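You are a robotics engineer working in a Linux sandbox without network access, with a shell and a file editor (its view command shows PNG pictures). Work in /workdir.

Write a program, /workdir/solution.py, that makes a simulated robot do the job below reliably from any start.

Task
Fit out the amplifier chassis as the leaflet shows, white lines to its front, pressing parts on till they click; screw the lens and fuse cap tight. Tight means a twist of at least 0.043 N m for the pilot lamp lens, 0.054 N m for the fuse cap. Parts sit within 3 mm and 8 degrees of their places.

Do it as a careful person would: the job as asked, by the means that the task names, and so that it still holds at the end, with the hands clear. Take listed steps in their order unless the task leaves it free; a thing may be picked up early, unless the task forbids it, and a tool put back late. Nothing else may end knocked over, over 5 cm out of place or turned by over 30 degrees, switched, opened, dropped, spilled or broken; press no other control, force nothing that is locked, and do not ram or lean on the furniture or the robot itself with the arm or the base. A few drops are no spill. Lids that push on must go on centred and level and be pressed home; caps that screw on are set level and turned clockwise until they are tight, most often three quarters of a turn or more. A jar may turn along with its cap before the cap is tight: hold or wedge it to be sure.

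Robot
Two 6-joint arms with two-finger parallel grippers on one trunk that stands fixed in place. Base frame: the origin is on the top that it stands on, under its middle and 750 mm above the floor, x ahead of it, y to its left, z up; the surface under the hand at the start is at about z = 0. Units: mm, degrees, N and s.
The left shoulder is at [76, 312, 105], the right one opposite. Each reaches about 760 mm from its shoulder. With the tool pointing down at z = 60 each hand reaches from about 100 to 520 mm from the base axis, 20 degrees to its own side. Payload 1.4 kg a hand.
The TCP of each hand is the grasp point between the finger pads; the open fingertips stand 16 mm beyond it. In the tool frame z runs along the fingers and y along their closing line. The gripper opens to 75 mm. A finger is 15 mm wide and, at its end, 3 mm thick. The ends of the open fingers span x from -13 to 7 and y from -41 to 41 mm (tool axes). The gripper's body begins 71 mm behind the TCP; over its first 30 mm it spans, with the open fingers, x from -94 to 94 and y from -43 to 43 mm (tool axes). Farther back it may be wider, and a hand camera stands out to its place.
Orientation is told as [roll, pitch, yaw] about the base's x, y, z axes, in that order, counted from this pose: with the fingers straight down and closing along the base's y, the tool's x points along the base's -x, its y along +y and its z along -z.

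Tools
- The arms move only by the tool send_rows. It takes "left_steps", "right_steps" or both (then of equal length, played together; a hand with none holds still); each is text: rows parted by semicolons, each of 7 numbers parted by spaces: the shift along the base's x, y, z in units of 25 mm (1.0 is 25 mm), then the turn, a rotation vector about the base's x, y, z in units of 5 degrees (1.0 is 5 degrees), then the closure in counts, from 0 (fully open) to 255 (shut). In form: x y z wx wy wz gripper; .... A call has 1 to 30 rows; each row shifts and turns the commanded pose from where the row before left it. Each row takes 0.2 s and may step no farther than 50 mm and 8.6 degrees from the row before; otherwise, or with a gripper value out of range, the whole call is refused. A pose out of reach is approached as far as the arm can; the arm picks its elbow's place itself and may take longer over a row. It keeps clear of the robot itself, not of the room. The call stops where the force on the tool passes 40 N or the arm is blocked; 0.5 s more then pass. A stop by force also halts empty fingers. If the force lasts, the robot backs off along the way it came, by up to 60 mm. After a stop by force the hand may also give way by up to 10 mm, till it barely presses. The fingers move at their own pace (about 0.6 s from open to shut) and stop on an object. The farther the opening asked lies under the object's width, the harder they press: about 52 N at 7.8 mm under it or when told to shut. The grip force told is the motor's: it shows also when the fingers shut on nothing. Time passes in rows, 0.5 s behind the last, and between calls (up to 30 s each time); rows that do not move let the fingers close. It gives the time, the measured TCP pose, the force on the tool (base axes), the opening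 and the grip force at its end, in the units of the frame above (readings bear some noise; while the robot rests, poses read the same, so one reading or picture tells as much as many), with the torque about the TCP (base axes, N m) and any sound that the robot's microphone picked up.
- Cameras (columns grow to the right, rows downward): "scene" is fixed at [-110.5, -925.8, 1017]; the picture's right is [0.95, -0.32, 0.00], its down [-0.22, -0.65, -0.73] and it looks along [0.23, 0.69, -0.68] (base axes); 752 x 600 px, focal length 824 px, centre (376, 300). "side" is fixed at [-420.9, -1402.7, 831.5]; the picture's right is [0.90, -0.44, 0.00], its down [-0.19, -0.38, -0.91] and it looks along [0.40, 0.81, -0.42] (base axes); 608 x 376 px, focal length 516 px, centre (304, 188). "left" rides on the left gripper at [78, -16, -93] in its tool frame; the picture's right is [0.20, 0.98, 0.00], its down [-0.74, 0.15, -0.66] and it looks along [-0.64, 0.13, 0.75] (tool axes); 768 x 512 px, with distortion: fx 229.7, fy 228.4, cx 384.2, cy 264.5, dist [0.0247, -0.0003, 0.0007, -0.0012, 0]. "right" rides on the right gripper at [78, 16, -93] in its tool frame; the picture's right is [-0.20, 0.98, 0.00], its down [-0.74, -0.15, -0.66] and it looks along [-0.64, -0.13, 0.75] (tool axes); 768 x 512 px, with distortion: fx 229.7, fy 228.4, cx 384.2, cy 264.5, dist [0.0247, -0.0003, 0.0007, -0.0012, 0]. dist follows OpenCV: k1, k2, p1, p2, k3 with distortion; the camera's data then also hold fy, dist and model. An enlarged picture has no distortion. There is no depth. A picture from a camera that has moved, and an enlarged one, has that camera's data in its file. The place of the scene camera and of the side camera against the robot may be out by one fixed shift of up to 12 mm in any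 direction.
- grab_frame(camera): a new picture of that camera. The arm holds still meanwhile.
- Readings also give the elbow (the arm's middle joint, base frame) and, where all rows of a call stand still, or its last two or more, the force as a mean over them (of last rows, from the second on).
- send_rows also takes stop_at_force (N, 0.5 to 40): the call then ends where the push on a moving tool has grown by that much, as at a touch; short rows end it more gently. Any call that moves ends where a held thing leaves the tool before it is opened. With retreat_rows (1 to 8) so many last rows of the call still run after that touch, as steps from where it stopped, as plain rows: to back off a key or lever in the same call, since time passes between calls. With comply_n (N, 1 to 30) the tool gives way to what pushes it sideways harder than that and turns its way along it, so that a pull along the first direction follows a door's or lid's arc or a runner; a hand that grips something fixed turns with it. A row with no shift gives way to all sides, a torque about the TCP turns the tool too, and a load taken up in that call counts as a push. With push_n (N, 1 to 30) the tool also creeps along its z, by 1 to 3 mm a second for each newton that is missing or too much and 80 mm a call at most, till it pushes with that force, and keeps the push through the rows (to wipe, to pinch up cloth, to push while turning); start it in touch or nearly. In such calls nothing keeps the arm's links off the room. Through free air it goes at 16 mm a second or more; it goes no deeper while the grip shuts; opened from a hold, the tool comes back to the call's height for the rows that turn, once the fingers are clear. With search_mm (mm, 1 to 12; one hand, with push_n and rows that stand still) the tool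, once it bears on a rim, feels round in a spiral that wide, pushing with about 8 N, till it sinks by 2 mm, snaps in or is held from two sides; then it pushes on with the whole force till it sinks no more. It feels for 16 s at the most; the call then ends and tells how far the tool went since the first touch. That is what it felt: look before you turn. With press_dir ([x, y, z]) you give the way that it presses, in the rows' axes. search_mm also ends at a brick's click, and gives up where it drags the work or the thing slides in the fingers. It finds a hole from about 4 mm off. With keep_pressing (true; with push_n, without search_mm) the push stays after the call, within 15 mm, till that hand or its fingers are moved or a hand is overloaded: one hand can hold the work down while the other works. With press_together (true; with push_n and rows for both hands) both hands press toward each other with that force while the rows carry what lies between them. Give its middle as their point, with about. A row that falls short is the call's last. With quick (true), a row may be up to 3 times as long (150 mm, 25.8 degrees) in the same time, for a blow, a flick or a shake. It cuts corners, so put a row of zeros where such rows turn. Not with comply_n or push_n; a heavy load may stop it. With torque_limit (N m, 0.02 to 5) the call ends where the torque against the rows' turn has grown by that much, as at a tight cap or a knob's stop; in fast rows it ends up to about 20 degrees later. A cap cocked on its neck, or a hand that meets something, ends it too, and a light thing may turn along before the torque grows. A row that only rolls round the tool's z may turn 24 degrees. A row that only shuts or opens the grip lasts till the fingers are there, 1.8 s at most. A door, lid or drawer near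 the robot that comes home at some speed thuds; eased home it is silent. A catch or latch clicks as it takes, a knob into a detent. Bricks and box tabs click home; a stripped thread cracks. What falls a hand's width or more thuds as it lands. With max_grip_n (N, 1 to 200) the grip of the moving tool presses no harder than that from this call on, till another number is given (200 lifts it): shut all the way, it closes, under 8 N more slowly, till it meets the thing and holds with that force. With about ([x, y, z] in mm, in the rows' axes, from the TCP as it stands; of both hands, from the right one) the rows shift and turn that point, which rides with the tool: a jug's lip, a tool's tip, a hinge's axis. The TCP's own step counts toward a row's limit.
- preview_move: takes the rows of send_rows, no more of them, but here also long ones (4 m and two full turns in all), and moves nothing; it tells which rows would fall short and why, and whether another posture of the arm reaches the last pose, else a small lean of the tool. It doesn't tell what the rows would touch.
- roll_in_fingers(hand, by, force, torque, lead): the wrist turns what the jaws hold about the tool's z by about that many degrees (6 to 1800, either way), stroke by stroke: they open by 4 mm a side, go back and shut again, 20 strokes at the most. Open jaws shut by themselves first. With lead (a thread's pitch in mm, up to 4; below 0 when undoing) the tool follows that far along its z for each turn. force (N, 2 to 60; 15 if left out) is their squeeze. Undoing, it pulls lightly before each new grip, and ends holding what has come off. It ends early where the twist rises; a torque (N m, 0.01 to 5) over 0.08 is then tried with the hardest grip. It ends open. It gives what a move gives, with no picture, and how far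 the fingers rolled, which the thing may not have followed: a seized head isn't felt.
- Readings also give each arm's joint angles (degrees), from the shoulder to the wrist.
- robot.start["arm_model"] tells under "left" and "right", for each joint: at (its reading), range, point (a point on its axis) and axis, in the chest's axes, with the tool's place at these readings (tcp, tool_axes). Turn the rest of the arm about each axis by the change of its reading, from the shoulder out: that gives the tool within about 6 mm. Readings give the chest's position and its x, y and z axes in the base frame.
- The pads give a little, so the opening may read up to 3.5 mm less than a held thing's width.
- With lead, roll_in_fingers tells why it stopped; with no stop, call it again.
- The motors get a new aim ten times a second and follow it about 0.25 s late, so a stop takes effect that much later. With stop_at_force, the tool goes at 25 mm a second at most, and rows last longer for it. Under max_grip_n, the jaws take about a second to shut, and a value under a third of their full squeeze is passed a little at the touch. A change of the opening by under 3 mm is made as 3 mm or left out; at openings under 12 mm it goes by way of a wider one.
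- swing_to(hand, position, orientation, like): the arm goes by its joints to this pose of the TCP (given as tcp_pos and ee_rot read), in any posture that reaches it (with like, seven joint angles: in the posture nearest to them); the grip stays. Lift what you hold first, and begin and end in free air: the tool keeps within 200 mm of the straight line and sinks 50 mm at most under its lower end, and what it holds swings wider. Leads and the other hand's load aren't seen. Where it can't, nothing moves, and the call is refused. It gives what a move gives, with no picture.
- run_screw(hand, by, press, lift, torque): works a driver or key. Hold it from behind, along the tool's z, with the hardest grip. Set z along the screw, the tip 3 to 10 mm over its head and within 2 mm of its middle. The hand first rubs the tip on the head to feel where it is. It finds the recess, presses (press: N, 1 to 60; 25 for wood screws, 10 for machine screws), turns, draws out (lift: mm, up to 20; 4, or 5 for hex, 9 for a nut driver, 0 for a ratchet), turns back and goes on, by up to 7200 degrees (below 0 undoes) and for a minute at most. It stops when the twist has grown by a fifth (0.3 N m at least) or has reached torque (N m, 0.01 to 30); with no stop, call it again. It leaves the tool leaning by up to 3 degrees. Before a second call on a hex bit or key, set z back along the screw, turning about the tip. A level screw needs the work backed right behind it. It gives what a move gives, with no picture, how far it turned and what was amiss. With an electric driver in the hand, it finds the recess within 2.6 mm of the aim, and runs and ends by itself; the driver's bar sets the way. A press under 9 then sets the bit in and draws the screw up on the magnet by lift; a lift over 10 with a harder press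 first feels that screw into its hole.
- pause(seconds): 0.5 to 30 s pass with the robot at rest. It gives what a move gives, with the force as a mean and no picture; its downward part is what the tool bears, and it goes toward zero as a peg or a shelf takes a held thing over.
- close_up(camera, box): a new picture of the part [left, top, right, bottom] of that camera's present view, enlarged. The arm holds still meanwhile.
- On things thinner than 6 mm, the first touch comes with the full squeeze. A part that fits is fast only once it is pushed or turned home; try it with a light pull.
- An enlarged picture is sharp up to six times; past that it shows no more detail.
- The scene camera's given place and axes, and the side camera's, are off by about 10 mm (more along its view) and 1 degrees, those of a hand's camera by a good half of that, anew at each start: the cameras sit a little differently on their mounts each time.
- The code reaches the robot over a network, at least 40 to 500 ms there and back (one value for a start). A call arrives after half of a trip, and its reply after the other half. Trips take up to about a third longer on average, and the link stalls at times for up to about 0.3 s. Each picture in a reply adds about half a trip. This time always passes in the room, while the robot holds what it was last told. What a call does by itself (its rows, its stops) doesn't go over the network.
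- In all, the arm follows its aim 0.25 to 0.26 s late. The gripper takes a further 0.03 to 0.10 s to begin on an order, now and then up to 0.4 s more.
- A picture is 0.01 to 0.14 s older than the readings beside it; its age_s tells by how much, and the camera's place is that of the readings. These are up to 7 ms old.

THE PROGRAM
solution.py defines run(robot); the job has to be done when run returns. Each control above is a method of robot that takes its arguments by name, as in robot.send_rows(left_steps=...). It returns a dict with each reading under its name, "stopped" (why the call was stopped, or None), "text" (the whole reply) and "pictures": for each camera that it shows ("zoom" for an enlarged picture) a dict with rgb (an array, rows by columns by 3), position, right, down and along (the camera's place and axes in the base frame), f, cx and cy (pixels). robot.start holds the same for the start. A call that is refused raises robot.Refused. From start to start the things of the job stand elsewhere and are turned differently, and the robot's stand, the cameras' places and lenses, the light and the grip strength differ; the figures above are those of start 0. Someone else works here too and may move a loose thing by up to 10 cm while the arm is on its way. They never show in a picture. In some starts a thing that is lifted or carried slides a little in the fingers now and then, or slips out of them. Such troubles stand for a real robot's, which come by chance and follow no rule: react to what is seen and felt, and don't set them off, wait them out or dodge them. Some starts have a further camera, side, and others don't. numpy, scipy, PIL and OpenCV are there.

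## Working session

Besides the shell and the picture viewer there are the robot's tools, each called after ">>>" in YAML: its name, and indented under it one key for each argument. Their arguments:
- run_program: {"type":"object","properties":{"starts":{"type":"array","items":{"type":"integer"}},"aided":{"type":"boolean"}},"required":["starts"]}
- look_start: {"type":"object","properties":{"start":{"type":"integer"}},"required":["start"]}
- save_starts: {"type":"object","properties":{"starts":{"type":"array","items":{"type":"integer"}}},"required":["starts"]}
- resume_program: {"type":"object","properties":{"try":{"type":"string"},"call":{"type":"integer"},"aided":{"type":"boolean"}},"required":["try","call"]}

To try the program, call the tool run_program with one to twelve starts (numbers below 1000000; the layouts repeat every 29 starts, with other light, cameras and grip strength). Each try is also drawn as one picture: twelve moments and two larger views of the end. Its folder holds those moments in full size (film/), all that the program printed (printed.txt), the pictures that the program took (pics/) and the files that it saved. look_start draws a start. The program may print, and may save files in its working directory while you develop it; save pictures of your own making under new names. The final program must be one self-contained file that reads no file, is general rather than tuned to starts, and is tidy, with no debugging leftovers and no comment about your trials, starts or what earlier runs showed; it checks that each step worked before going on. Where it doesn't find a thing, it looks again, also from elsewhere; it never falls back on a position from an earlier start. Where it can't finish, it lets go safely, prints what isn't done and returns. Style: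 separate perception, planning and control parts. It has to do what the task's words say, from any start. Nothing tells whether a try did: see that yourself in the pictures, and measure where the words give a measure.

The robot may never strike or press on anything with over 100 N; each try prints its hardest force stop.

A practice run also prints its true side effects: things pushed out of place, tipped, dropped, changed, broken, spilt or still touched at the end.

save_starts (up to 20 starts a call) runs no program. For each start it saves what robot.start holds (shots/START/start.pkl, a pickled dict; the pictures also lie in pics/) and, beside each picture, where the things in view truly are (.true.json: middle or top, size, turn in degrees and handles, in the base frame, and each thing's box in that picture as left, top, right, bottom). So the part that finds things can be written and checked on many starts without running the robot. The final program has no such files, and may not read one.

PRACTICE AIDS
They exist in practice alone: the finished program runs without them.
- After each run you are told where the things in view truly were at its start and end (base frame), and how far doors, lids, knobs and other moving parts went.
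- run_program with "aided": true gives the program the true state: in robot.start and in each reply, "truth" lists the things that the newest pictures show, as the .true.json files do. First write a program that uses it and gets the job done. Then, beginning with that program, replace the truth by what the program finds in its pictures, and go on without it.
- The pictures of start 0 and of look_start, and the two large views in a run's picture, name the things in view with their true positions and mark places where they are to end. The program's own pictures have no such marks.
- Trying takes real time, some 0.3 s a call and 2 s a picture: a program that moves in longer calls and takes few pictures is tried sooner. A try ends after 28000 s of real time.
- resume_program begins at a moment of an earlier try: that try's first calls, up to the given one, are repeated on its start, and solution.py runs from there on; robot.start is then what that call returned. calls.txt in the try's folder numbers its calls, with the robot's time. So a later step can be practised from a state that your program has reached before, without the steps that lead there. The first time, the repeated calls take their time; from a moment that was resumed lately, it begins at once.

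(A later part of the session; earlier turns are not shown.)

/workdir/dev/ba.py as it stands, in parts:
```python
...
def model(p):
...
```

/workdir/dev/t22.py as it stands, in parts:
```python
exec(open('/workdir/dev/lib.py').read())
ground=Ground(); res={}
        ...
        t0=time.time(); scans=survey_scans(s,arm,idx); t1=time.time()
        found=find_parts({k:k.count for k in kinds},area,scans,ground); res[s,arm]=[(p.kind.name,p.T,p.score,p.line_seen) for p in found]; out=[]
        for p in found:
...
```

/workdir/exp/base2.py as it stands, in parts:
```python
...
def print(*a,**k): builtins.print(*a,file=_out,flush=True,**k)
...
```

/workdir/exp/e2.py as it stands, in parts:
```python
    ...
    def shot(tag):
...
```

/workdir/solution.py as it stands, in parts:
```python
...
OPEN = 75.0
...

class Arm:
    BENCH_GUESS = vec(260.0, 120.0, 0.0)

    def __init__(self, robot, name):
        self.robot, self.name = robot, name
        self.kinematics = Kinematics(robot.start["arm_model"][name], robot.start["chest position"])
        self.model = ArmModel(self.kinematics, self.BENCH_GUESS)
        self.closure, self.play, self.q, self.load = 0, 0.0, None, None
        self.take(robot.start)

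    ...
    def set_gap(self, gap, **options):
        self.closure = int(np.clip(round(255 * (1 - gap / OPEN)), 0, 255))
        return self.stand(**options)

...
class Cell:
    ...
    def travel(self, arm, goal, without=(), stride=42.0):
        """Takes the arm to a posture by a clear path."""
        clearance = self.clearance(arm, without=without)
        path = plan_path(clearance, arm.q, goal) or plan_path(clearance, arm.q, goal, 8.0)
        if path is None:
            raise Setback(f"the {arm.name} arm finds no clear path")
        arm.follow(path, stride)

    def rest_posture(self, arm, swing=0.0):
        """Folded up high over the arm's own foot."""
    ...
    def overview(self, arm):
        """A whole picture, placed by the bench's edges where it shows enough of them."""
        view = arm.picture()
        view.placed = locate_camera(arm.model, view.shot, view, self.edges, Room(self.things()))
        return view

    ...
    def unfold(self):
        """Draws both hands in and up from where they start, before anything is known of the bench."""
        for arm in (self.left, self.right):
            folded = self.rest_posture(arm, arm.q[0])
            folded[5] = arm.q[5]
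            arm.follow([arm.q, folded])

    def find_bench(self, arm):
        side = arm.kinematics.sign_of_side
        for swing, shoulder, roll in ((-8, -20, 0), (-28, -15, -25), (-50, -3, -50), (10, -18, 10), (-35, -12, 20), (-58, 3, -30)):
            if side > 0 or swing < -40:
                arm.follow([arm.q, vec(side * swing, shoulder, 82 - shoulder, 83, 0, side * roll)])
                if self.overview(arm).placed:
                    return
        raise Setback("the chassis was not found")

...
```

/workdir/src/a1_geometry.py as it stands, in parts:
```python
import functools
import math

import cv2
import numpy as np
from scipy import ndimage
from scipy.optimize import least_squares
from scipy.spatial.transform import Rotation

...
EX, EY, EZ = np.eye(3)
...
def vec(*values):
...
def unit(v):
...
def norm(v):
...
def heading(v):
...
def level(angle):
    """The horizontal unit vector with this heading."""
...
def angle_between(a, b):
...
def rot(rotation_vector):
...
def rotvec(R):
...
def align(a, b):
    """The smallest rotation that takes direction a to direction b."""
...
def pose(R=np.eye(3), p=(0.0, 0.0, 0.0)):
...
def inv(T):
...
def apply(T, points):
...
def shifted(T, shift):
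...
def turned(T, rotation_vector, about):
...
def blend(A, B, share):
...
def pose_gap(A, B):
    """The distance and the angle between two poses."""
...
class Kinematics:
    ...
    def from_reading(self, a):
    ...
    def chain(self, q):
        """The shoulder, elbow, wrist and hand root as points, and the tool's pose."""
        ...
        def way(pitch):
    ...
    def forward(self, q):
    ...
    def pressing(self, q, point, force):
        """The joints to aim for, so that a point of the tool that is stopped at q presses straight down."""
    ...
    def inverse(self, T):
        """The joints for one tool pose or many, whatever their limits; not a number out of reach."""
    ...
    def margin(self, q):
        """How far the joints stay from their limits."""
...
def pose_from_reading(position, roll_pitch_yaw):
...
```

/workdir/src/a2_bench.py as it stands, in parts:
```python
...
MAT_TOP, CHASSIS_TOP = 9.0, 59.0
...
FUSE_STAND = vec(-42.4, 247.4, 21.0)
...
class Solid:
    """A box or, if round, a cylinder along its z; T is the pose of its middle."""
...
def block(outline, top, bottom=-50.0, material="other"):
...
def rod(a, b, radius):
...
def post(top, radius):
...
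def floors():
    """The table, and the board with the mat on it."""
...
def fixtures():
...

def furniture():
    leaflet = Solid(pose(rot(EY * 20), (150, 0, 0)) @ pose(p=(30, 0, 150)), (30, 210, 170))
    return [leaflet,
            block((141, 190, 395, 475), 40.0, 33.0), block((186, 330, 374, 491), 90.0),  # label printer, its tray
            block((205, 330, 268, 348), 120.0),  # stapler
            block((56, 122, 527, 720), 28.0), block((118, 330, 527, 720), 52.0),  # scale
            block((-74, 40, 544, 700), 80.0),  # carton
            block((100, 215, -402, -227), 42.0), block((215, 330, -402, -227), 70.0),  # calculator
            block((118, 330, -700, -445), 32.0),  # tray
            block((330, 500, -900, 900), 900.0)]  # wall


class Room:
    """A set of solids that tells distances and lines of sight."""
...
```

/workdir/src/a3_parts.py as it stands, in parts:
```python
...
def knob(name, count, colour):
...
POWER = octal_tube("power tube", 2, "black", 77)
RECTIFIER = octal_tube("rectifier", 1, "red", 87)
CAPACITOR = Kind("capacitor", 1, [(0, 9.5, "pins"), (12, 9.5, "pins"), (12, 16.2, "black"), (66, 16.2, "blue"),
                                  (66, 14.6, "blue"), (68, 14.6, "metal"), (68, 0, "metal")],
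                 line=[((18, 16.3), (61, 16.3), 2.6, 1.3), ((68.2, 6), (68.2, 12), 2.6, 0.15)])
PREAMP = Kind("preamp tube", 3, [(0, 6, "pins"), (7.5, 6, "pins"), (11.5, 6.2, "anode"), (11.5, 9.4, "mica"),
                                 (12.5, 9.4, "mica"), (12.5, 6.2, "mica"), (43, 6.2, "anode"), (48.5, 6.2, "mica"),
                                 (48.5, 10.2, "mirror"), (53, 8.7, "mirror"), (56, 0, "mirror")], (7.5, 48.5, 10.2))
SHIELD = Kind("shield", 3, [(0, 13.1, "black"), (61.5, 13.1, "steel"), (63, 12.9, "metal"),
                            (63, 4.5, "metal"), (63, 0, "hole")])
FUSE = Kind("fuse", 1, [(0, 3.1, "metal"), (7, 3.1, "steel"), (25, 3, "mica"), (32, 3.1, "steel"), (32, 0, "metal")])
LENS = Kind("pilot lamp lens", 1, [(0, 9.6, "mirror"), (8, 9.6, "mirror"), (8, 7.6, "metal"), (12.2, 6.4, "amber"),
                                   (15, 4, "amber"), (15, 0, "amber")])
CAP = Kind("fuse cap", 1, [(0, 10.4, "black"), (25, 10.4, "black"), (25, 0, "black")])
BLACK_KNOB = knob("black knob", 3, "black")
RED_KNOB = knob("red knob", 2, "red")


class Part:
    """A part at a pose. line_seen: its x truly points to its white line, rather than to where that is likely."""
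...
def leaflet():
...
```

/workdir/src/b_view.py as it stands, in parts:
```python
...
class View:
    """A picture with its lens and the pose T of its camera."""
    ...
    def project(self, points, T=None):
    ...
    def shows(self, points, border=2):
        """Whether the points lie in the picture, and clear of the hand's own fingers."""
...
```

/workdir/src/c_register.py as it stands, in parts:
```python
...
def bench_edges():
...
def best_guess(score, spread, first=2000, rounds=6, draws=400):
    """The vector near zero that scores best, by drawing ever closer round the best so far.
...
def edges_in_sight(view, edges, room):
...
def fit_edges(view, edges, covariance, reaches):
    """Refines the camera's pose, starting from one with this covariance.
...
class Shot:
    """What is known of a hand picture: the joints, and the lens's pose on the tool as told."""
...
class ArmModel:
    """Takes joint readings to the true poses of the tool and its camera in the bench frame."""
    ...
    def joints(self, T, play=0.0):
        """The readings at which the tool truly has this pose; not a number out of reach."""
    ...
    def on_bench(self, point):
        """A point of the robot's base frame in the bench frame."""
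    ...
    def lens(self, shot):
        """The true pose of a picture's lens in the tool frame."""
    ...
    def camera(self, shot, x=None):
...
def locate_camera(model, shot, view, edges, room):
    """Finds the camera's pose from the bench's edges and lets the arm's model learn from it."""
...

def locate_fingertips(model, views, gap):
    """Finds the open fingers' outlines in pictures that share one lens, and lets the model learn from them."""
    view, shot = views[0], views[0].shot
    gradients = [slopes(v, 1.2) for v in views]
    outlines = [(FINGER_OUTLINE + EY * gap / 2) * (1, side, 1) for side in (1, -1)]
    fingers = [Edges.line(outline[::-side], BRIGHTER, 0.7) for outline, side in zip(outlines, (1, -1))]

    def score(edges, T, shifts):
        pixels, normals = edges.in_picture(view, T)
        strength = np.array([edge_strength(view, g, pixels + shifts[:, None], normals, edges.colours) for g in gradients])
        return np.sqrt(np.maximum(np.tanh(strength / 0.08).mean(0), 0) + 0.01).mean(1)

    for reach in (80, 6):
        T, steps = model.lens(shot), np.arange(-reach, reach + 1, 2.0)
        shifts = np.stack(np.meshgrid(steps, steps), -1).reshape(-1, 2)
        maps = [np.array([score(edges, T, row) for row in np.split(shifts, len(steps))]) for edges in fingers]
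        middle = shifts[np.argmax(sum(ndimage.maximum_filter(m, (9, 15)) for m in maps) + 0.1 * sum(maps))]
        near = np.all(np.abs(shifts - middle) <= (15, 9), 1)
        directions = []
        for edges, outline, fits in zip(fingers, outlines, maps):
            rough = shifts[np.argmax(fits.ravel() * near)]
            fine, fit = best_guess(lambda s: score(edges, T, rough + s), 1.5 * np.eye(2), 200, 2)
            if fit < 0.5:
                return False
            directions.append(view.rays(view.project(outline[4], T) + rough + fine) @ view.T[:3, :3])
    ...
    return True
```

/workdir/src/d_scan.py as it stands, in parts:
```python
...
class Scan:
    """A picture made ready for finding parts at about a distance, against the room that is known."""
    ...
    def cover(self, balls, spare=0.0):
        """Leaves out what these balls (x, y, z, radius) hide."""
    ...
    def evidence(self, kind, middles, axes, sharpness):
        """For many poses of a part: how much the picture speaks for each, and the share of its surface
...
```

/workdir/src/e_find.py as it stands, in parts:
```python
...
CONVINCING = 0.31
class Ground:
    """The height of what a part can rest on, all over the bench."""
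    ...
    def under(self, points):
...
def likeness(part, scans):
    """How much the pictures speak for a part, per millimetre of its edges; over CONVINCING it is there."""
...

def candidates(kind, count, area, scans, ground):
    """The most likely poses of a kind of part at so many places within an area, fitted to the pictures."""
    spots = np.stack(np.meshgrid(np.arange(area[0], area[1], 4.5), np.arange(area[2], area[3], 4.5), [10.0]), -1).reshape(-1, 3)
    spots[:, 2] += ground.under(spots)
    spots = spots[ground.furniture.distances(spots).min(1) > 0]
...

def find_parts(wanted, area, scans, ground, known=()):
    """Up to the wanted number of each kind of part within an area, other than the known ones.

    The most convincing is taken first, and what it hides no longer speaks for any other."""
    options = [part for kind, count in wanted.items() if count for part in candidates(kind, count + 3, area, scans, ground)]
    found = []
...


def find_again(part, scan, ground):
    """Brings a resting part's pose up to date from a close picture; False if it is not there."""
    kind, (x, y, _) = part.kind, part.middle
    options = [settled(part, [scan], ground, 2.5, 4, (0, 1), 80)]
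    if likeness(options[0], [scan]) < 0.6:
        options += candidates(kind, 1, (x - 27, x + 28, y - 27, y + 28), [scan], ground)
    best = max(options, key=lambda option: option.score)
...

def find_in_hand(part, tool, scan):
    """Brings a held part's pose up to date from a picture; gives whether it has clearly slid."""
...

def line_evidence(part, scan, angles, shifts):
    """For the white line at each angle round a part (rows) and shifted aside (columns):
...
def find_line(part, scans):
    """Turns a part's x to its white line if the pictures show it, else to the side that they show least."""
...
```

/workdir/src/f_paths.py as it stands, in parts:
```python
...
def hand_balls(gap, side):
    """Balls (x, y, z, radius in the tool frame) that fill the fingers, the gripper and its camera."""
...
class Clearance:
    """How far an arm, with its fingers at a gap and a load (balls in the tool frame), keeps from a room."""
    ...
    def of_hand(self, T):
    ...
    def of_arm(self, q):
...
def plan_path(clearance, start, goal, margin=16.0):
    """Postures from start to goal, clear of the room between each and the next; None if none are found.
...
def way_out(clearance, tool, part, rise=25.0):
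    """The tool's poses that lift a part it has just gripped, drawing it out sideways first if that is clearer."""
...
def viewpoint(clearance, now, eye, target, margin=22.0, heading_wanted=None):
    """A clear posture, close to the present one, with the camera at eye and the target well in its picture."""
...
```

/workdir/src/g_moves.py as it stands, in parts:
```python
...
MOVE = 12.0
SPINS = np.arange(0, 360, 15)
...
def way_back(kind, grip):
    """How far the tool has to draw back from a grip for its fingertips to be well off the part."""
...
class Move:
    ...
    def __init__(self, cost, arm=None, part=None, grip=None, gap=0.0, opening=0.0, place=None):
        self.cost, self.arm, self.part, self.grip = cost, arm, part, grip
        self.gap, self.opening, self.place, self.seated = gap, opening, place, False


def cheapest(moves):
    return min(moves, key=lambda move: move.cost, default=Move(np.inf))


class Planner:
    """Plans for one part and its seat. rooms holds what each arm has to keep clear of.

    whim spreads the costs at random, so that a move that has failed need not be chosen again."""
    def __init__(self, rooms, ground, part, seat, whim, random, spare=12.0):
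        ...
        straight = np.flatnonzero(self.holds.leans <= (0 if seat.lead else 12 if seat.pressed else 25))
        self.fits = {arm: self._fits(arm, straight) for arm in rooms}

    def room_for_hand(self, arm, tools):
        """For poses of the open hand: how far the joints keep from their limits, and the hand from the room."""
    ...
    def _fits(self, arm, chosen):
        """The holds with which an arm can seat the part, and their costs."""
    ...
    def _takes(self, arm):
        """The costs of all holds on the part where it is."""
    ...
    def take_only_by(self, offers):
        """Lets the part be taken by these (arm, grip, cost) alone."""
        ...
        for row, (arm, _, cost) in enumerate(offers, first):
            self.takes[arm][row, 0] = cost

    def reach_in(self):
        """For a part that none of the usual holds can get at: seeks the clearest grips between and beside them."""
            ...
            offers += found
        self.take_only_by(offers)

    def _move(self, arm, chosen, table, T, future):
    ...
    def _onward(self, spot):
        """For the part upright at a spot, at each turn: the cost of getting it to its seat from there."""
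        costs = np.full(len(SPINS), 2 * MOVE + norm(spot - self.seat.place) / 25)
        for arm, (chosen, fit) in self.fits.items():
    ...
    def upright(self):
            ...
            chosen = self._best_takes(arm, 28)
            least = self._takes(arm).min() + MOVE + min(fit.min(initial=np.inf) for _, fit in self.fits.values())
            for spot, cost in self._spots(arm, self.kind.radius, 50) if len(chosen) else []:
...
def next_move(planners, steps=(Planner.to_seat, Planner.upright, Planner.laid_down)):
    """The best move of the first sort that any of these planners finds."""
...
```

```bash
cd /workdir && python - <<'E'
def sub(f,a,b):
    s=open(f).read(); assert s.count(a)==1,(f,a,s.count(a)); open(f,'w').write(s.replace(a,b))
sub('src/g_moves.py','''        self.fits = {arm: self._fits(arm, straight) for arm in rooms}
''','''        self.fits = {arm: self._fits(arm, straight) for arm in rooms}
        self.least_fit = min(min(fit.min(initial=3 * MOVE) for _, fit in self.fits.values()), 3 * MOVE)
''')
sub('src/g_moves.py','costs = np.full(len(SPINS), 2 * MOVE + norm(spot - self.seat.place) / 25)','costs = np.full(len(SPINS), self.least_fit + 2 * MOVE + norm(spot - self.seat.place) / 25)')
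sub('src/g_moves.py','least = self._takes(arm).min() + MOVE + min(fit.min(initial=np.inf) for _, fit in self.fits.values())','least = self._takes(arm).min() + MOVE + self.least_fit')
sub('src/g_moves.py','self.least_fit = min(min(fit.min(initial=3 * MOVE) for _, fit in self.fits.values()), 3 * MOVE)','self.least_fit = min(fit.min(initial=3 * MOVE) for _, fit in self.fits.values())')
sub('src/g_moves.py','''        self.gap, self.opening, self.place, self.seated = gap, opening, place, False
''','''        self.gap, self.opening, self.place, self.seated = gap, opening, place, False

    def tool_at_end(self, held):
        """The tool's pose that brings the part to its place, if the part has the pose held in the tool frame."""
        R = self.place[:3, :3]
        if not (self.seated and self.part.kind.line):
            comes = (self.place @ self.grip @ held)[:3, :3]
            R = align(comes[:, 2], R[:, 2]) @ comes
        return pose(R, self.place[:3, 3]) @ inv(held)
''')
sub('src/e_find.py','''def line_evidence(''','''def find_on_seat(part, scan):
    """Whether a picture shows a part on its seat, where it is thought to be; looks for its white line there."""
    def score(shifts):
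        return scan.evidence(part.kind, part.middle + shifts, np.tile(EZ, (len(shifts), 1)), 1)[0]

    seen = Part(part.kind, shifted(part.T, best_guess(score, np.diag(vec(1.2, 1.2, 0.6)), 150, 3, 60)[0]))
    find_line(seen, [scan])
    if seen.line_seen:
        part.T[:3, :3] = seen.T[:3, :3]
    return likeness(seen, [scan]) > CONVINCING


def line_evidence(''')
E
cat > src/h_arm.py <<'E'


# ======================================================================================
# Control: one arm. Its joints are soft, so it is told poses through its model, and presses
# by aiming beyond what it touches.
# ======================================================================================


class Setback(Exception):
    """A step did not go as it should."""


class Arm:
    BENCH_GUESS = vec(260.0, 120.0, 0.0)

    def __init__(self, robot, name):
        self.robot, self.name = robot, name
        self.kinematics = Kinematics(robot.start["arm_model"][name], robot.start["chest position"])
        self.model = ArmModel(self.kinematics, self.BENCH_GUESS)
        self.rest_posture = vec(12.0 * self.kinematics.sign_of_side, -28.0, 108.0, 80.0, 0.0, 0.0)
        self.closure, self.play, self.q, self.clicked = 0, 0.0, None, False
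        self.part, self.held, self.held_gap = None, None, 0.0
        self._note(robot.start)
        self.aim = self.read

    def _note(self, reply):
        self.reply = reply
        self.read = pose_from_reading(reply[f"{self.name}_tcp_pos"], reply[f"{self.name}_ee_rot"])
        q = self.kinematics.inverse(self.read)
        self._note_swing(self.kinematics.from_reading(reply[f"{self.name}_joint angles"]) if np.isnan(q).any() else q)
        self.gap = reply[f"{self.name}_finger_gap"]
        self.clicked |= bool(re.search(r"heard:.*(snap|click)", reply["text"]))
        if self.part:
            self.part.T = self.tool @ self.held

    def _note_swing(self, q):
        if self.q is not None:
            self.play = float(np.clip(self.play + (q[0] - self.q[0]) / 0.15, -1, 1))
        self.q = q

    @property
    def tool(self):
        """Where the tool truly is."""
        return self.model.tool(self.q, self.play)

    @property
    def aimed(self):
        """Where the tool would truly be if it touched nothing."""
        q = self.kinematics.inverse(self.aim)
        return self.tool if np.isnan(q).any() else self.model.tool(q, self.play)

    @property
    def foot(self):
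        return self.model.on_bench(self.kinematics.base * (1, 1, 0))

    @property
    def load(self):
        """The held part as balls in the tool frame."""
        return Part(self.part.kind, self.held).balls() if self.part else None

    def solids(self, q=None):
        """The arm as an obstacle for the other one."""
        (shoulder, elbow, wrist, root), T = self.model.chain(self.q if q is None else q)
        return [post(shoulder + 45 * EZ, 65), rod(shoulder, elbow, 45), rod(elbow, wrist, 45), rod(wrist, root, 45),
                Solid(T @ pose(p=(5, 0, -120)), (105, 62, 60)), Solid(T @ pose(p=(-35, 0, -22)), (45, 50, 38))]

    def stand_solids(self):
        """The arm's own foot, and the mast that stands between the arms."""
        x, y, _ = self.foot
        mast = self.model.on_bench(vec(-20, 0, 0)) * (1, 1, 0)
        return [block((x - 41, x + 41, y - 105, y + 105), 15.0), post(vec(x, y, 130), 48), post(mast + 700 * EZ, 75)]

    def posture(self, T):
        q = self.model.joints(T, self.play)
        if self.kinematics.margin(q) < 0:
            raise Setback(f"a pose is out of the {self.name} arm's reach")
        return q

    def _row(self, A, B):
        step = np.concatenate([(B[:3, 3] - A[:3, 3]) / 25.0, rotvec(B[:3, :3] @ A[:3, :3].T) / 5.0])
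        return " ".join(f"{v:.4f}" for v in step) + f" {self.closure}"

    def _send(self, aims, **options):
        """Steps through these aims, given as the motors read them; gives why it was stopped, if it was."""
        for first in range(0, len(aims), 30):
            poses = [self.aim] + aims[first:first + 30]
            rows = "; ".join(self._row(A, B) for A, B in zip(poses, poses[1:]))
            try:
                self._note(self.robot.send_rows(**{f"{self.name}_steps": rows}, **options))
            except self.robot.Refused as refusal:
                raise Setback(f"a move was refused: {refusal}")
            stopped = self.reply["stopped"]
            self.aim = self.read if stopped else poses[-1]
            if self.part and (stopped or self.gap < 0.5 * self.held_gap):
                self._note(self.robot.pause(seconds=0.5))
                if self.gap < 0.5 * self.held_gap:
                    raise Setback(f"the {self.part.kind.name} has left the fingers")
            if stopped:
                return stopped
        return None

    def _send_all(self, aims, **options):
        stopped = self._send(aims, **options)
        if stopped:
            raise Setback(f"the {self.name} arm was stopped: {stopped}")

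    def follow(self, path, stride=42.0):
        """Goes through a path of postures in free air, slowing down at its corners."""
        aims, self.aim = [], self.read
        for a, b in zip(path, path[1:]):
            fine = [self.kinematics.forward(q) for q in np.linspace(a, b, 17)]
            gaps = np.array([pose_gap(A, B) for A, B in zip(fine, fine[1:])]).max(0) * 16
            count = math.ceil(max(gaps[0] / stride, gaps[1] / 8.2, 0.01))
            pace = np.concatenate([[0.35], np.ones(count - 1), [0.45, 0.2]])
            aims += [self.kinematics.forward(a + (b - a) * share) for share in np.cumsum(pace) / pace.sum()]
            self._note_swing(b)
        self._send_all(aims)

    def _aims(self, poses, stride):
        """The aims along straight lines through true poses, at most a stride apart."""
        aims = [self.aim]
        for T in poses:
            A, B = aims[-1], self.kinematics.forward(self.posture(T))
            distance, angle = pose_gap(A, B)
            count = math.ceil(max(distance / stride, angle / 8.4, 0.01))
            aims += [blend(A, B, (i + 1) / count) for i in range(count)]
        return aims[1:]

    def glide(self, *poses, stride=8.0):
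        self._send_all(self._aims(poses, stride))

    def twist(self, poses, torque):
        """Turns through true poses; gives whether this much torque has stopped it."""
        stopped = self._send(self._aims(poses, 12.0), torque_limit=torque)
        if stopped and "torque" not in stopped:
            raise Setback(f"the {self.name} arm was stopped: {stopped}")
        return bool(stopped)

    def settle(self, T, within=0.8, tries=3):
        """Corrects what the soft joints leave over; only for use in free air."""
        for _ in range(tries):
            if max(pose_gap(self.tool, T)) < within:
                break
            self.aim = self.read
            self.glide(T, stride=6.0)

    def press(self, q, force):
        """Presses the held part's foot straight down on what has stopped it at a posture."""
        start = self.kinematics.inverse(self.aim)
        goal = np.clip(self.kinematics.pressing(q, self.held[:3, 3], force), self.kinematics.low + 1, self.kinematics.high - 1)
        count = math.ceil(np.abs(goal - start).max() / 0.8 + 0.01)
        self._send([self.kinematics.forward(step) for step in np.linspace(start, goal, count + 1)[1:]])

    def set_gap(self, gap, force=200):
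        self.closure = int(np.clip(round(255 * (1 - gap / OPEN)), 0, 255))
        self._send([self.aim], max_grip_n=force)

    def grip(self, part, force):
        """Closes the fingers on a part, which comes to lie midway between them."""
        self.set_gap(0, force)
        held = inv(self.tool) @ part.T
        touch = held[:3, 3] + held[:3, 2] * ((10 * EZ - held[:3, 3]) @ held[:3, 2])
        R = align(held[:3, 2], held[:3, 2] * (1, 0, 1))
        self.held = pose(R @ held[:3, :3], touch * (1, 0, 1) + R @ (held[:3, 3] - touch))
        self.part, self.held_gap = part, self.gap

    def release(self, gap):
        self.part = None
        self.set_gap(gap)

    def picture(self, box=None):
        """A picture from the hand's camera, or an enlarged part of it, with the lens's true pose."""
        if box is None:
            reply = self.robot.grab_frame(camera=self.name)
        else:
            reply = self.robot.close_up(camera=self.name, box=[int(round(b)) for b in box])
        view = View(reply["pictures"]["zoom" if box is not None else self.name])
        view.shot = Shot(self.q, self.play, inv(self.read) @ view.T)
        view.past_fingers = view.shot.lens[:3, :3].T @ vec(1.0, 0.0, 0.62)
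        view.T, view.gap = self.model.camera(view.shot), self.gap
        return view
E
cat > src/i_cell.py <<'E'


# ======================================================================================
# Control: both arms on the bench. Moves them clear of everything and looks for the parts.
# ======================================================================================

TIP_WINDOW = (256, 165, 512, 336)

# For each arm: where it looks to learn its errors (target, lean of the view, heading of the hand),
# where it then looks for parts, the area that this covers and the parts that are laid out there.
SIGHTS = {"left": [((0, 120, 59), (0, 0), None), ((-20, 280, 20), (0, 0), 70), ((0, 60, 59), (0, 0.3), -100),
                   ((-30, 180, 59), (0.2, 0), -80)],
          "right": [((-20, -170, 59), (0, 0), None), ((-30, -150, 59), (0, -0.2), 130), ((-30, -190, 40), (0, 0), -20)]}
LOOKS = {"left": [((-40, 290), (0, 0)), ((-40, 410), (0, 0)), ((0, 510), (0, -0.2)), ((60, 430), (0, 0)),
                  ((130, 460), (-0.2, -0.1)), ((130, 300), (-0.2, 0)), ((50, 290), (0, 0)), ((0, 360), (-0.5, 0))],
         "right": [((-105, -130), (-0.15, 0)), ((-80, -220), (0, 0)), ((-60, -310), (0, 0)), ((-60, -430), (0, 0)),
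                   ((50, -450), (0, 0)), ((50, -370), (0, 0)), ((50, -270), (0, 0))]}
AREAS = {"left": [(-125, 190, 205, 550)], "right": [(-135, 125, -520, -205), (-135, -90, -205, -60)]}
LAID_OUT = {"left": [POWER, RECTIFIER, CAPACITOR, PREAMP], "right": [SHIELD, LENS, CAP, BLACK_KNOB, RED_KNOB]}


def square(middle, half):
    return middle[0] - half, middle[0] + half, middle[1] - half, middle[1] + half


class Cell:
    """The two arms with what is known of the bench."""

    def __init__(self, robot):
        self.arms = [Arm(robot, "left"), Arm(robot, "right")]
        self.edges, self.ground = bench_edges(), Ground()
        self.parts = []
        self.unseen = {"left": [block(AREAS["left"][0], 88.0)], "right": [block(AREAS["right"][0], 65.0)]}

    def other(self, arm):
        return self.arms[1 - self.arms.index(arm)]

    def things(self, arm, without=None):
        """What stands on the bench round an arm."""
        solids = floors() + fixtures() + furniture() + arm.stand_solids()
        return solids + [solid for part in self.parts if part is not without for solid in part.solids()]

    def clearance(self, arm, gap=0.0):
        room = Room(self.things(arm, arm.part) + self.unseen[arm.name] + self.other(arm).solids())
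        return Clearance(arm.model, room, max(gap, arm.gap), arm.load)

    def travel(self, arm, goal, gap=None):
        """Takes an arm to a posture by a clear path, with its fingers going to a gap on the way."""
        clearance = self.clearance(arm, gap or 0.0)
        path = plan_path(clearance, arm.q, goal) or plan_path(clearance, arm.q, goal, 8.0)
        if path is None:
            raise Setback(f"the {arm.name} arm finds no clear path")
        if gap is not None:
            arm.closure = closure_for(gap)
        arm.follow(path)

    def rest(self, arm):
        if np.abs(arm.q - arm.rest_posture).max() > 6:
            self.travel(arm, arm.rest_posture)

    def aim(self, arm, target, distance, lean=(0, 0), heading_wanted=None):
        """Brings the camera over a target, leaning toward the arm's foot as far as it has to; False if it cannot."""
        clearance = self.clearance(arm, OPEN)
        home = unit((arm.foot - target) * (1, 1, 0))
        for farther in (1.0, 1.12, 1.3):
            for inward in (0.0, 0.15, 0.3, -0.15, 0.5, 0.75, -0.3, 1.0, 1.4):
                eye = target + farther * distance * unit(vec(*lean, 1) + inward * home)
                posture = viewpoint(clearance, arm.q, eye, target, heading_wanted=heading_wanted)
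                if posture is not None:
                    self.travel(arm, posture, OPEN)
                    return True
        return False

    def overview(self, arm):
        """A whole picture, placed by the bench's edges where it shows enough of them."""
        view = arm.picture()
        view.placed = locate_camera(arm.model, view.shot, view, self.edges, Room(self.things(arm)))
        return view

    def enlarged(self, arm, whole, target, zoom):
        half = vec(whole.width, whole.height) / (2 * zoom)
        middle = np.clip(whole.project(target), half, (whole.width, whole.height) - half)
        return arm.picture([*(middle - half), *(middle + half)])

    def scan_of(self, arm, whole, view, target, without=None):
        """Makes an enlarged picture ready, placed like the whole one that was taken with it."""
        view.T = whole.T @ inv(whole.shot.lens) @ view.shot.lens
        view.tool = view.T @ inv(arm.model.lens(view.shot))
        balls = hand_balls(round(view.gap), arm.kinematics.sign_of_side)
        view.hand = np.column_stack([apply(view.tool, balls[:, :3]), balls[:, 3]])
        return Scan(view, Room(self.things(arm, without)), norm(view.eye - target))

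    def look_at(self, arm, part):
        """A close picture of a part from where the arm is."""
        whole = self.overview(arm)
        if part is arm.part:
            part.T = arm.tool @ arm.held
        return self.scan_of(arm, whole, self.enlarged(arm, whole, part.middle, 2.5), part.middle, part)

    def look_in_hand(self, arm):
        """Brings the held part's pose up to date; gives whether it has slid."""
        scan = self.look_at(arm, arm.part)
        arm.part.T = scan.view.tool @ arm.held
        slid = find_in_hand(arm.part, scan.view.tool, scan)
        arm.held = inv(scan.view.tool) @ arm.part.T
        return slid

    def look_for_line(self, arm, part):
        """Looks at a standing part from one side after another till its white line shows."""
        for turn in (0, 90, 180, 270, 45, 135, 225, 315):
            side = level(heading(part.T[:3, 0]) + turn)
            if not part.line_seen and self.aim(arm, part.middle, 190, 0.7 * side[:2]):
                find_again(part, self.look_at(arm, part), self.ground)

    def unfold(self):
        """Draws both hands in and up from where they start, before anything is known of the bench."""
        for arm in self.arms:
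            arm.follow([arm.q, vec(arm.q[0], *arm.rest_posture[1:5], arm.q[5])])

    def find_bench(self, arm):
        side = arm.kinematics.sign_of_side
        for swing, shoulder, roll in ((-8, -20, 0), (-28, -15, -25), (-50, -3, -50), (10, -18, 10), (-35, -12, 20), (-58, 3, -30)):
            if side > 0 or swing < -40:
                arm.follow([arm.q, vec(side * swing, shoulder, 82 - shoulder, 83, 0, side * roll)])
                if self.overview(arm).placed:
                    return
        raise Setback("the chassis was not found")

    def survey(self, arm):
        """Lets an arm learn its errors, and finds the parts at its end of the bench."""
        self.find_bench(arm)
        tips, pictures, calibrated = [], [], False
        sights = [(vec(*target), 215, lean, facing) for target, lean, facing in SIGHTS[arm.name]]
        looks = [(vec(*target, 15), 238, lean, None) for target, lean in LOOKS[arm.name]]
        for number, (target, *how) in enumerate(sights + looks):
            if not self.aim(arm, target, *how):
                continue
            whole = self.overview(arm)
            if number >= len(sights):
                pictures.append((whole, self.enlarged(arm, whole, target, 2.0), target))
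            if not calibrated:
                tips = tips[-5:] + [arm.picture(TIP_WINDOW)]
                calibrated = len(tips) == 6 and locate_fingertips(arm.model, tips, arm.gap)
        if not calibrated:
            raise Setback(f"the {arm.name} camera does not show its fingertips")
        for whole, _, _ in pictures:
            place_again(arm.model, whole, self.edges, Room(self.things(arm)))
        scans = [self.scan_of(arm, *picture) for picture in pictures]
        self.parts += find_parts({kind: kind.count for kind in LAID_OUT[arm.name]}, AREAS[arm.name], scans, self.ground)
        self.parts += find_parts({FUSE: self.missing()[FUSE]}, [square(FUSE_STAND, 5)], scans, self.ground)
        self.unseen[arm.name] = []
        self.rest(arm)

    def missing(self):
        return {kind: kind.count - sum(part.kind is kind for part in self.parts) for kind in KINDS}

    def search(self, kind, near, within=np.inf, leans=((0, 0),)):
        """Looks for a missing part in ever wider circles round a place; gives whether it was found."""
        spots = [vec(x, y, 0) for x in (-170, -60, 40, 140) for y in range(-550, 551, 110)]
        spots = [near * (1, 1, 0)] + sorted(spots, key=lambda spot: norm((spot - near)[:2]))
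        for lean in leans:
            for spot in spots:
                arm = min(self.arms, key=lambda arm: norm(arm.foot - spot))
                target = spot + (self.ground.under(spot) + 10) * EZ
                if norm((spot - near)[:2]) > within:
                    break
                self.rest(self.other(arm))
                if not self.aim(arm, target, 235, lean):
                    continue
                whole = self.overview(arm)
                scan = self.scan_of(arm, whole, self.enlarged(arm, whole, target, 2.0), target)
                for balls in [part.balls() for part in self.parts] + [fixture_balls()]:
                    scan.cover(balls)
                found = find_parts(self.missing(), [square(spot, 85)], [scan], self.ground, self.parts)
                self.parts += found
                if any(part.kind is kind for part in found):
                    return True
        return False
E
cat > src/j_job.py <<'E'


# ======================================================================================
# Control: taking, putting down and fitting the parts
# ======================================================================================

HOVER = 7.0
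TIGHT = 0.1  # N m; well over what the lens and the cap need
SCREW_GRIP = {LENS: 18, CAP: 32}


class Job:
    def __init__(self, robot):
        self.cell, self.seats = Cell(robot), leaflet()
        self.whim, self.random = 0.0, np.random.default_rng(0)

    # -- choosing

    def planner(self, part, seat, spare=12.0):
        cell = self.cell
        rooms = {arm: Room(cell.things(arm, part) + cell.other(arm).solids(cell.other(arm).rest_posture)) for arm in cell.arms}
        return Planner(rooms, cell.ground, part, seat, self.whim, self.random, spare)

    def loose(self, kind):
        return [part for part in self.cell.parts if part.kind is kind and not part.fitted]

    def choose(self, seat):
        """The next move toward filling a seat."""
        if not self.loose(seat.kind):
            side = next((name for name, kinds in LAID_OUT.items() if seat.kind in kinds), "left")
            middle = np.reshape(AREAS[side][0], (2, 2)).mean(1)
            if not self.cell.search(seat.kind, vec(*middle, 0), leans=((0, 0), (-0.6, 0), (0, 0.5), (0, -0.5))):
                raise GiveUp(f"no {seat.kind.name} is to be seen")
        move = next_move([self.planner(part, seat) for part in self.loose(seat.kind)])
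        for spare in (12.0, 8.0):
            move = move or next_move([self.planner(part, seat, spare).reach_in() for part in self.loose(seat.kind)])
        if move is None:
            raise Setback(f"no way is found to take a {seat.kind.name}")
        return move

    def allows(self, move, tool):
        """Whether the hand that makes a move can be at a pose."""
        arm, cell = move.arm, self.cell
        hand = Clearance(arm.model, Room(cell.things(arm, move.part)), move.opening)
        return arm.kinematics.margin(arm.model.joints(tool)) > 2.5 and hand.of_hand(tool) > -1.5

    # -- taking

    def take(self, move, seat):
        """Grips and lifts the part; False if a close look shows that the move has to be planned anew."""
        arm, part, cell = move.arm, move.part, self.cell
        back = pose(p=-way_back(part.kind, move.grip) * EZ)
        before = Part(part.kind, part.T)
        cell.rest(cell.other(arm))
        cell.travel(arm, arm.posture(part.T @ move.grip @ back), move.opening)
        if not find_again(part, cell.look_at(arm, part), cell.ground):
            self.look_round_for(part)
            return False
        if move.seated and part.kind.line and not part.line_seen:
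            cell.look_for_line(arm, part)
            return False
        tool = shifted(turned(before.T, rotvec(align(before.axis, part.axis)), before.middle), part.middle - before.middle) @ move.grip
        if (norm(part.middle - before.middle) > 8 or angle_between(part.axis, before.axis) > 12
                or not self.allows(move, tool) or not self.allows(move, move.tool_at_end(inv(tool) @ part.T))):
            return False
        arm.aim = arm.read
        arm.glide(tool @ back)
        arm.settle(tool @ back, 1.2, 2)
        arm.glide(tool)
        if pose_gap(arm.tool, tool)[0] > 5:
            raise Setback(f"the fingers met something on their way to the {part.kind.name}")
        arm.settle(tool, 1.3, 1)
        arm.grip(part, SCREW_GRIP.get(part.kind, 200))
        if not 0.55 * move.gap < arm.gap < 2 * part.kind.radius + 3:
            arm.release(move.opening)
            raise Setback(f"the fingers did not close on the {part.kind.name}")
        part.line_seen &= before.tilt < 30
        arm.glide(*way_out(cell.clearance(arm), arm.tool, part), stride=6.0)
        return True

    def look_round_for(self, part):
        """Forgets a part that is not where it was thought to be, and looks for it near there."""
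        self.cell.parts.remove(part)
        self.cell.search(part.kind, part.middle, 170)

    # -- putting down

    def bring(self, move, height):
        """Carries the part to this height over its place and looks at it; gives the tool's pose for the place."""
        arm = move.arm
        self.cell.travel(arm, arm.posture(shifted(move.tool_at_end(arm.held), height * EZ)))
        self.cell.look_in_hand(arm)
        tool = move.tool_at_end(arm.held)
        if not self.allows(move, tool):
            raise Setback(f"the {move.part.kind.name} has slid in the fingers")
        arm.aim = arm.read
        return tool

    def let_go(self, move):
        arm = move.arm
        back = way_back(move.part.kind, inv(arm.held))
        arm.release(move.opening)
        arm.glide(arm.aimed @ pose(p=-back * EZ))

    def park(self, move):
        """Sets the part down at its place, feeling for the ground."""
        arm = move.arm
        tool = self.bring(move, 14.0)
        for depth in (4, 9, 14):
            arm.glide(shifted(tool, -depth * EZ), stride=4.0)
            over = arm.tool[2, 3] - tool[2, 3]
            if over > 2 - depth:
                break
        arm.glide(shifted(tool, (over - 0.3) * EZ))
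        self.let_go(move)

    def put_down(self, arm, seat):
        """Puts a held part down wherever its present hold allows."""
        arm.glide(shifted(arm.tool, 2 * EZ))
        self.cell.look_in_hand(arm)
        planner = self.planner(arm.part, seat).take_only_by([(arm, inv(arm.held), 0.0)])
        move = next_move([planner], (Planner.upright, Planner.laid_down))
        if move is None:
            raise Setback(f"no place is found for the {arm.part.kind.name}")
        self.park(move)

    # -- fitting

    def slip_past(self, arm, tool_at, rim, thorough):
        """Lowers the held part onto a rim and rubs it round there till it sinks; gives whether it has."""
        arm.glide(tool_at(rim - 7), stride=3.5)
        touch = arm.part.T[2, 3]
        if touch < rim - 3.5 and not thorough:
            return True
        for inner, outer in ((1, 2.5), (2.5, 4), (4, 5.5), (5.5, 7), (6, 3), (3, 1)):
            spiral = [shifted(tool_at(touch - 2.5), radius * level(45 * i)) for i, radius in enumerate(np.linspace(inner, outer, 24))]
            arm.glide(*spiral, tool_at(touch - 2.5), tool_at(touch - 7), stride=6.0)
            if arm.part.T[2, 3] < max(touch - 2.7, rim - 3.5):
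                return True
        return False

    def press_home(self, arm, tool_at):
        """Presses ever harder till the part clicks; gives whether it has."""
        for force in (12, 20, 28, 35):
            if arm.clicked:
                break
            arm.press(arm.posture(tool_at(arm.part.T[2, 3])), force)
        arm.glide(tool_at(arm.part.T[2, 3]))
        return arm.clicked

    def sweep(self, move, tool, seat):
        """How far the open hand can turn about a seat's axis from a pose, backward and forward."""
        arm = move.arm
        hand = Clearance(arm.model, Room(self.cell.things(arm, move.part)), move.opening - 4)

        def free(angle):
            T = turned(tool, angle * EZ, seat.place)
            return arm.kinematics.margin(arm.model.joints(T)) > 5 and hand.of_hand(T) > min(hand.of_hand(tool) - 0.5, 2.0)

        return [next(angle for angle in range(0, 361 * way, 8 * way) if not free(angle + 8 * way)) for way in (1, -1)]

    def screw(self, move, tool_at, seat):
        """Turns the part clockwise, stroke by stroke, till it is tight; gives whether it is."""
        arm, part = move.arm, move.part
        start = arm.part.T[2, 3]
        first, last = self.sweep(move, tool_at(seat.home + 1), seat)
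        angle, done = 0.0, 0.0

        def at(angle, done, over=0.0):
            return turned(tool_at(max(start - seat.lead * done / 360, seat.home) + over), angle * EZ, seat.place)

        while done < 2400:
            stops = 0
            while angle > last + 8 and stops < 2:
                push = -4.0 if done < 300 else -2.0
                stopped = arm.twist([at(a, done + angle - a, push) for a in np.arange(angle - 6, last - 1, -6)], TIGHT)
                turn = (angle - heading((arm.tool @ inv(tool_at(0)))[:3, 0]) + 30) % 360 - 30
                angle, done = angle - turn, done + turn
                if not stopped:
                    break
                stops = stops + 1 if turn < 20 else 1
            arm.glide(at(angle, done))
            if stops == 2:
                return done > 300
            arm.release(move.opening - 4)
            arm.glide(*[at(a, done, 3.0) for a in np.linspace(angle, first, math.ceil((first - angle) / 8.2) + 1)], at(first, done))
            arm.settle(at(first, done), 1.0, 2)
            part.T, angle = seat.pose(max(start - seat.lead * done / 360, seat.home)), first
            arm.grip(part, SCREW_GRIP[part.kind])
        return False

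    def fit(self, move, seat):
        """Brings the held part to its seat and makes it fast there."""
        arm, part = move.arm, move.part
        for attempt in range(3):
            tool = self.bring(move, seat.clear + HOVER - seat.home)

            def tool_at(height):
                return shifted(tool, (height - seat.home) * EZ)

            arm.glide(tool_at(seat.clear + 3))
            arm.settle(tool_at(seat.clear + 3))
            arm.clicked = False
            if all(self.slip_past(arm, tool_at, rim, attempt > 0 or seat.lead) for rim in seat.rims):
                tool = shifted(tool, (seat.place - part.T[:3, 3]) * (-1, -1, 0))
                if self.press_home(arm, tool_at) if seat.pressed else self.screw(move, tool_at, seat) if seat.lead else self.lower(arm, tool_at, seat):
                    self.let_go(move)
                    part.T, part.fitted = pose(rot(EZ * heading(part.T[:3, 0])), seat.pose(seat.home)[:3, 3]), True
                    return self.check(arm, part)
            arm.glide(tool_at(seat.clear + HOVER), stride=4.0)
        raise Setback(f"the {part.kind.name} does not go onto the {seat.name}")

    def lower(self, arm, tool_at, seat):
        arm.glide(tool_at(seat.home - 3), stride=4.0)
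        arm.glide(tool_at(arm.part.T[2, 3]))
        return arm.part.T[2, 3] < seat.home + 4

    def check(self, arm, part):
        """Sees that a part has stayed on its seat."""
        if find_on_seat(part, self.cell.look_at(arm, part)):
            return
        for lean in ((-0.6, 0), (0, 0.6), (0, -0.6)):
            if self.cell.aim(arm, part.middle, 190, lean) and find_on_seat(part, self.cell.look_at(arm, part)):
                return
        self.look_round_for(part)

    # -- the whole job

    def recover(self, seat):
        """Gets both hands empty and into free air after a setback."""
        for arm in self.cell.arms:
            part = arm.part
            if part and arm.gap < 0.5 * arm.held_gap:
                arm.part = None
                self.look_round_for(part)
            elif part:
                self.put_down(arm, seat)
            elif self.cell.clearance(arm).of_arm(arm.q) < 4:
                arm.glide(arm.tool @ pose(p=-25 * EZ))

    def fill(self, seat):
        self.whim, troubled = 0.0, False
        for _ in range(16):
            try:
                if troubled:
                    self.recover(seat)
                troubled = False
                move = self.choose(seat)
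                if not self.take(move, seat):
                    self.whim += 0.2
                elif move.seated:
                    self.fit(move, seat)
                else:
                    self.park(move)
                if move.part.fitted and move.part in self.cell.parts:
                    return
            except Setback as setback:
                print(f"{seat.kind.name}: {setback}")
                self.whim, troubled = self.whim + 0.7, True
        raise GiveUp(f"the {seat.kind.name} could not be fitted")

    def run(self):
        self.cell.unfold()
        for arm in self.cell.arms:
            self.cell.survey(arm)
        while self.seats:
            self.fill(self.seats[0])
            self.seats.pop(0)

    def finish(self):
        """Lets go of what is still held, as low down as may be, and takes the hands away."""
        for arm in self.cell.arms:
            self.cell.rest(arm)


def run(robot):
    job = Job(robot)
    try:
        job.run()
    except (Setback, GiveUp) as reason:
        print(f"Stopped: {reason}.")
    job.finish()
    print("Not done: " + "; ".join(f"{seat.kind.name} on the {seat.name}" for seat in job.seats) if job.seats else "All parts are fitted.")
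E
python - <<'E'
def sub(f,a,b):
    f='/workdir/'+f; s=open(f).read(); assert s.count(a)==1,(f,a,s.count(a)); open(f,'w').write(s.replace(a,b))
sub('src/a1_geometry.py','import math\n','import math\nimport re\n')
sub('src/a1_geometry.py','from scipy.optimize import least_squares\n','')
sub('src/h_arm.py','''class Arm:
''','''class GiveUp(Exception):
    """The job cannot go on."""


def closure_for(gap):
    return int(np.clip(round(255 * (1 - gap / OPEN)), 0, 255))


class Arm:
''')
sub('src/h_arm.py','self.closure = int(np.clip(round(255 * (1 - gap / OPEN)), 0, 255))','self.closure = closure_for(gap)')
sub('src/a3_parts.py','''RED_KNOB = knob("red knob", 2, "red")
''','''RED_KNOB = knob("red knob", 2, "red")
KINDS = [POWER, RECTIFIER, CAPACITOR, PREAMP, SHIELD, FUSE, LENS, CAP, BLACK_KNOB, RED_KNOB]
''')
sub('src/a2_bench.py','''def furniture():''','''def fixture_balls():
    """Balls (x, y, z, radius) that cover the round fixtures, which could be taken for parts."""
    posts = [solid for solid in fixtures() if solid.round]
    return np.array([(*s.T[:2, 3], z, s.half[0] + 1) for s in posts for z in np.linspace(CHASSIS_TOP + 3, 2 * s.half[2], 3)])


def furniture():''')
sub('src/g_moves.py','''            self.takes[arm][row, 0] = cost
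''','''            self.takes[arm][row, 0] = cost
        return self
''')
sub('src/g_moves.py','        self.take_only_by(offers)\n','        return self.take_only_by(offers)\n')
sub('src/c_register.py','''def locate_fingertips(''','''def place_again(model, view, edges, room):
    """Places an earlier picture by what the arm's model has learnt since."""
    view.T = model.camera(view.shot)
    if view.placed:
        fit_edges(view, edges_in_sight(view, edges, room), 4 * model.SCATTER, (2, 2))


def locate_fingertips(''')
sub('src/e_find.py','''def candidates(kind, count, area, scans, ground):
    """The most likely poses of a kind of part at so many places within an area, fitted to the pictures."""
    spots = np.stack(np.meshgrid(np.arange(area[0], area[1], 4.5), np.arange(area[2], area[3], 4.5), [10.0]), -1).reshape(-1, 3)
''','''def square(middle, half):
    return middle[0] - half, middle[0] + half, middle[1] - half, middle[1] + half


def candidates(kind, count, areas, scans, ground):
    """The most likely poses of a kind of part at so many places within areas, fitted to the pictures."""
    spots = np.array([(x, y, 10.0) for x0, x1, y0, y1 in areas for x in np.arange(x0, x1, 4.5) for y in np.arange(y0, y1, 4.5)])
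''')
sub('src/i_cell.py','''def square(middle, half):
    return middle[0] - half, middle[0] + half, middle[1] - half, middle[1] + half


''','')
sub('src/e_find.py','''def find_parts(wanted, area, scans, ground, known=()):
    """Up to the wanted number of each kind of part within an area, other than the known ones.''','''def find_parts(wanted, areas, scans, ground, known=()):
    """Up to the wanted number of each kind of part within areas, other than the known ones.''')
sub('src/e_find.py','candidates(kind, count + 3, area, scans, ground)','candidates(kind, count + 3, areas, scans, ground)')
sub('src/e_find.py','''    kind, (x, y, _) = part.kind, part.middle
''','''    kind = part.kind
''')
sub('src/e_find.py','candidates(kind, 1, (x - 27, x + 28, y - 27, y + 28), [scan], ground)','candidates(kind, 1, [square(part.middle, 27.1)], [scan], ground)')
sub('dev/t22.py','},area,scans','},[area],scans')
E
cat src/*.py > /tmp/all.py && python -m pyflakes /tmp/all.py 2>&1 | head; python /tmp/all.py; cat runs/023_start17/printed.txt | head -30
```

```text
python3.13: No module named pyflakes
```

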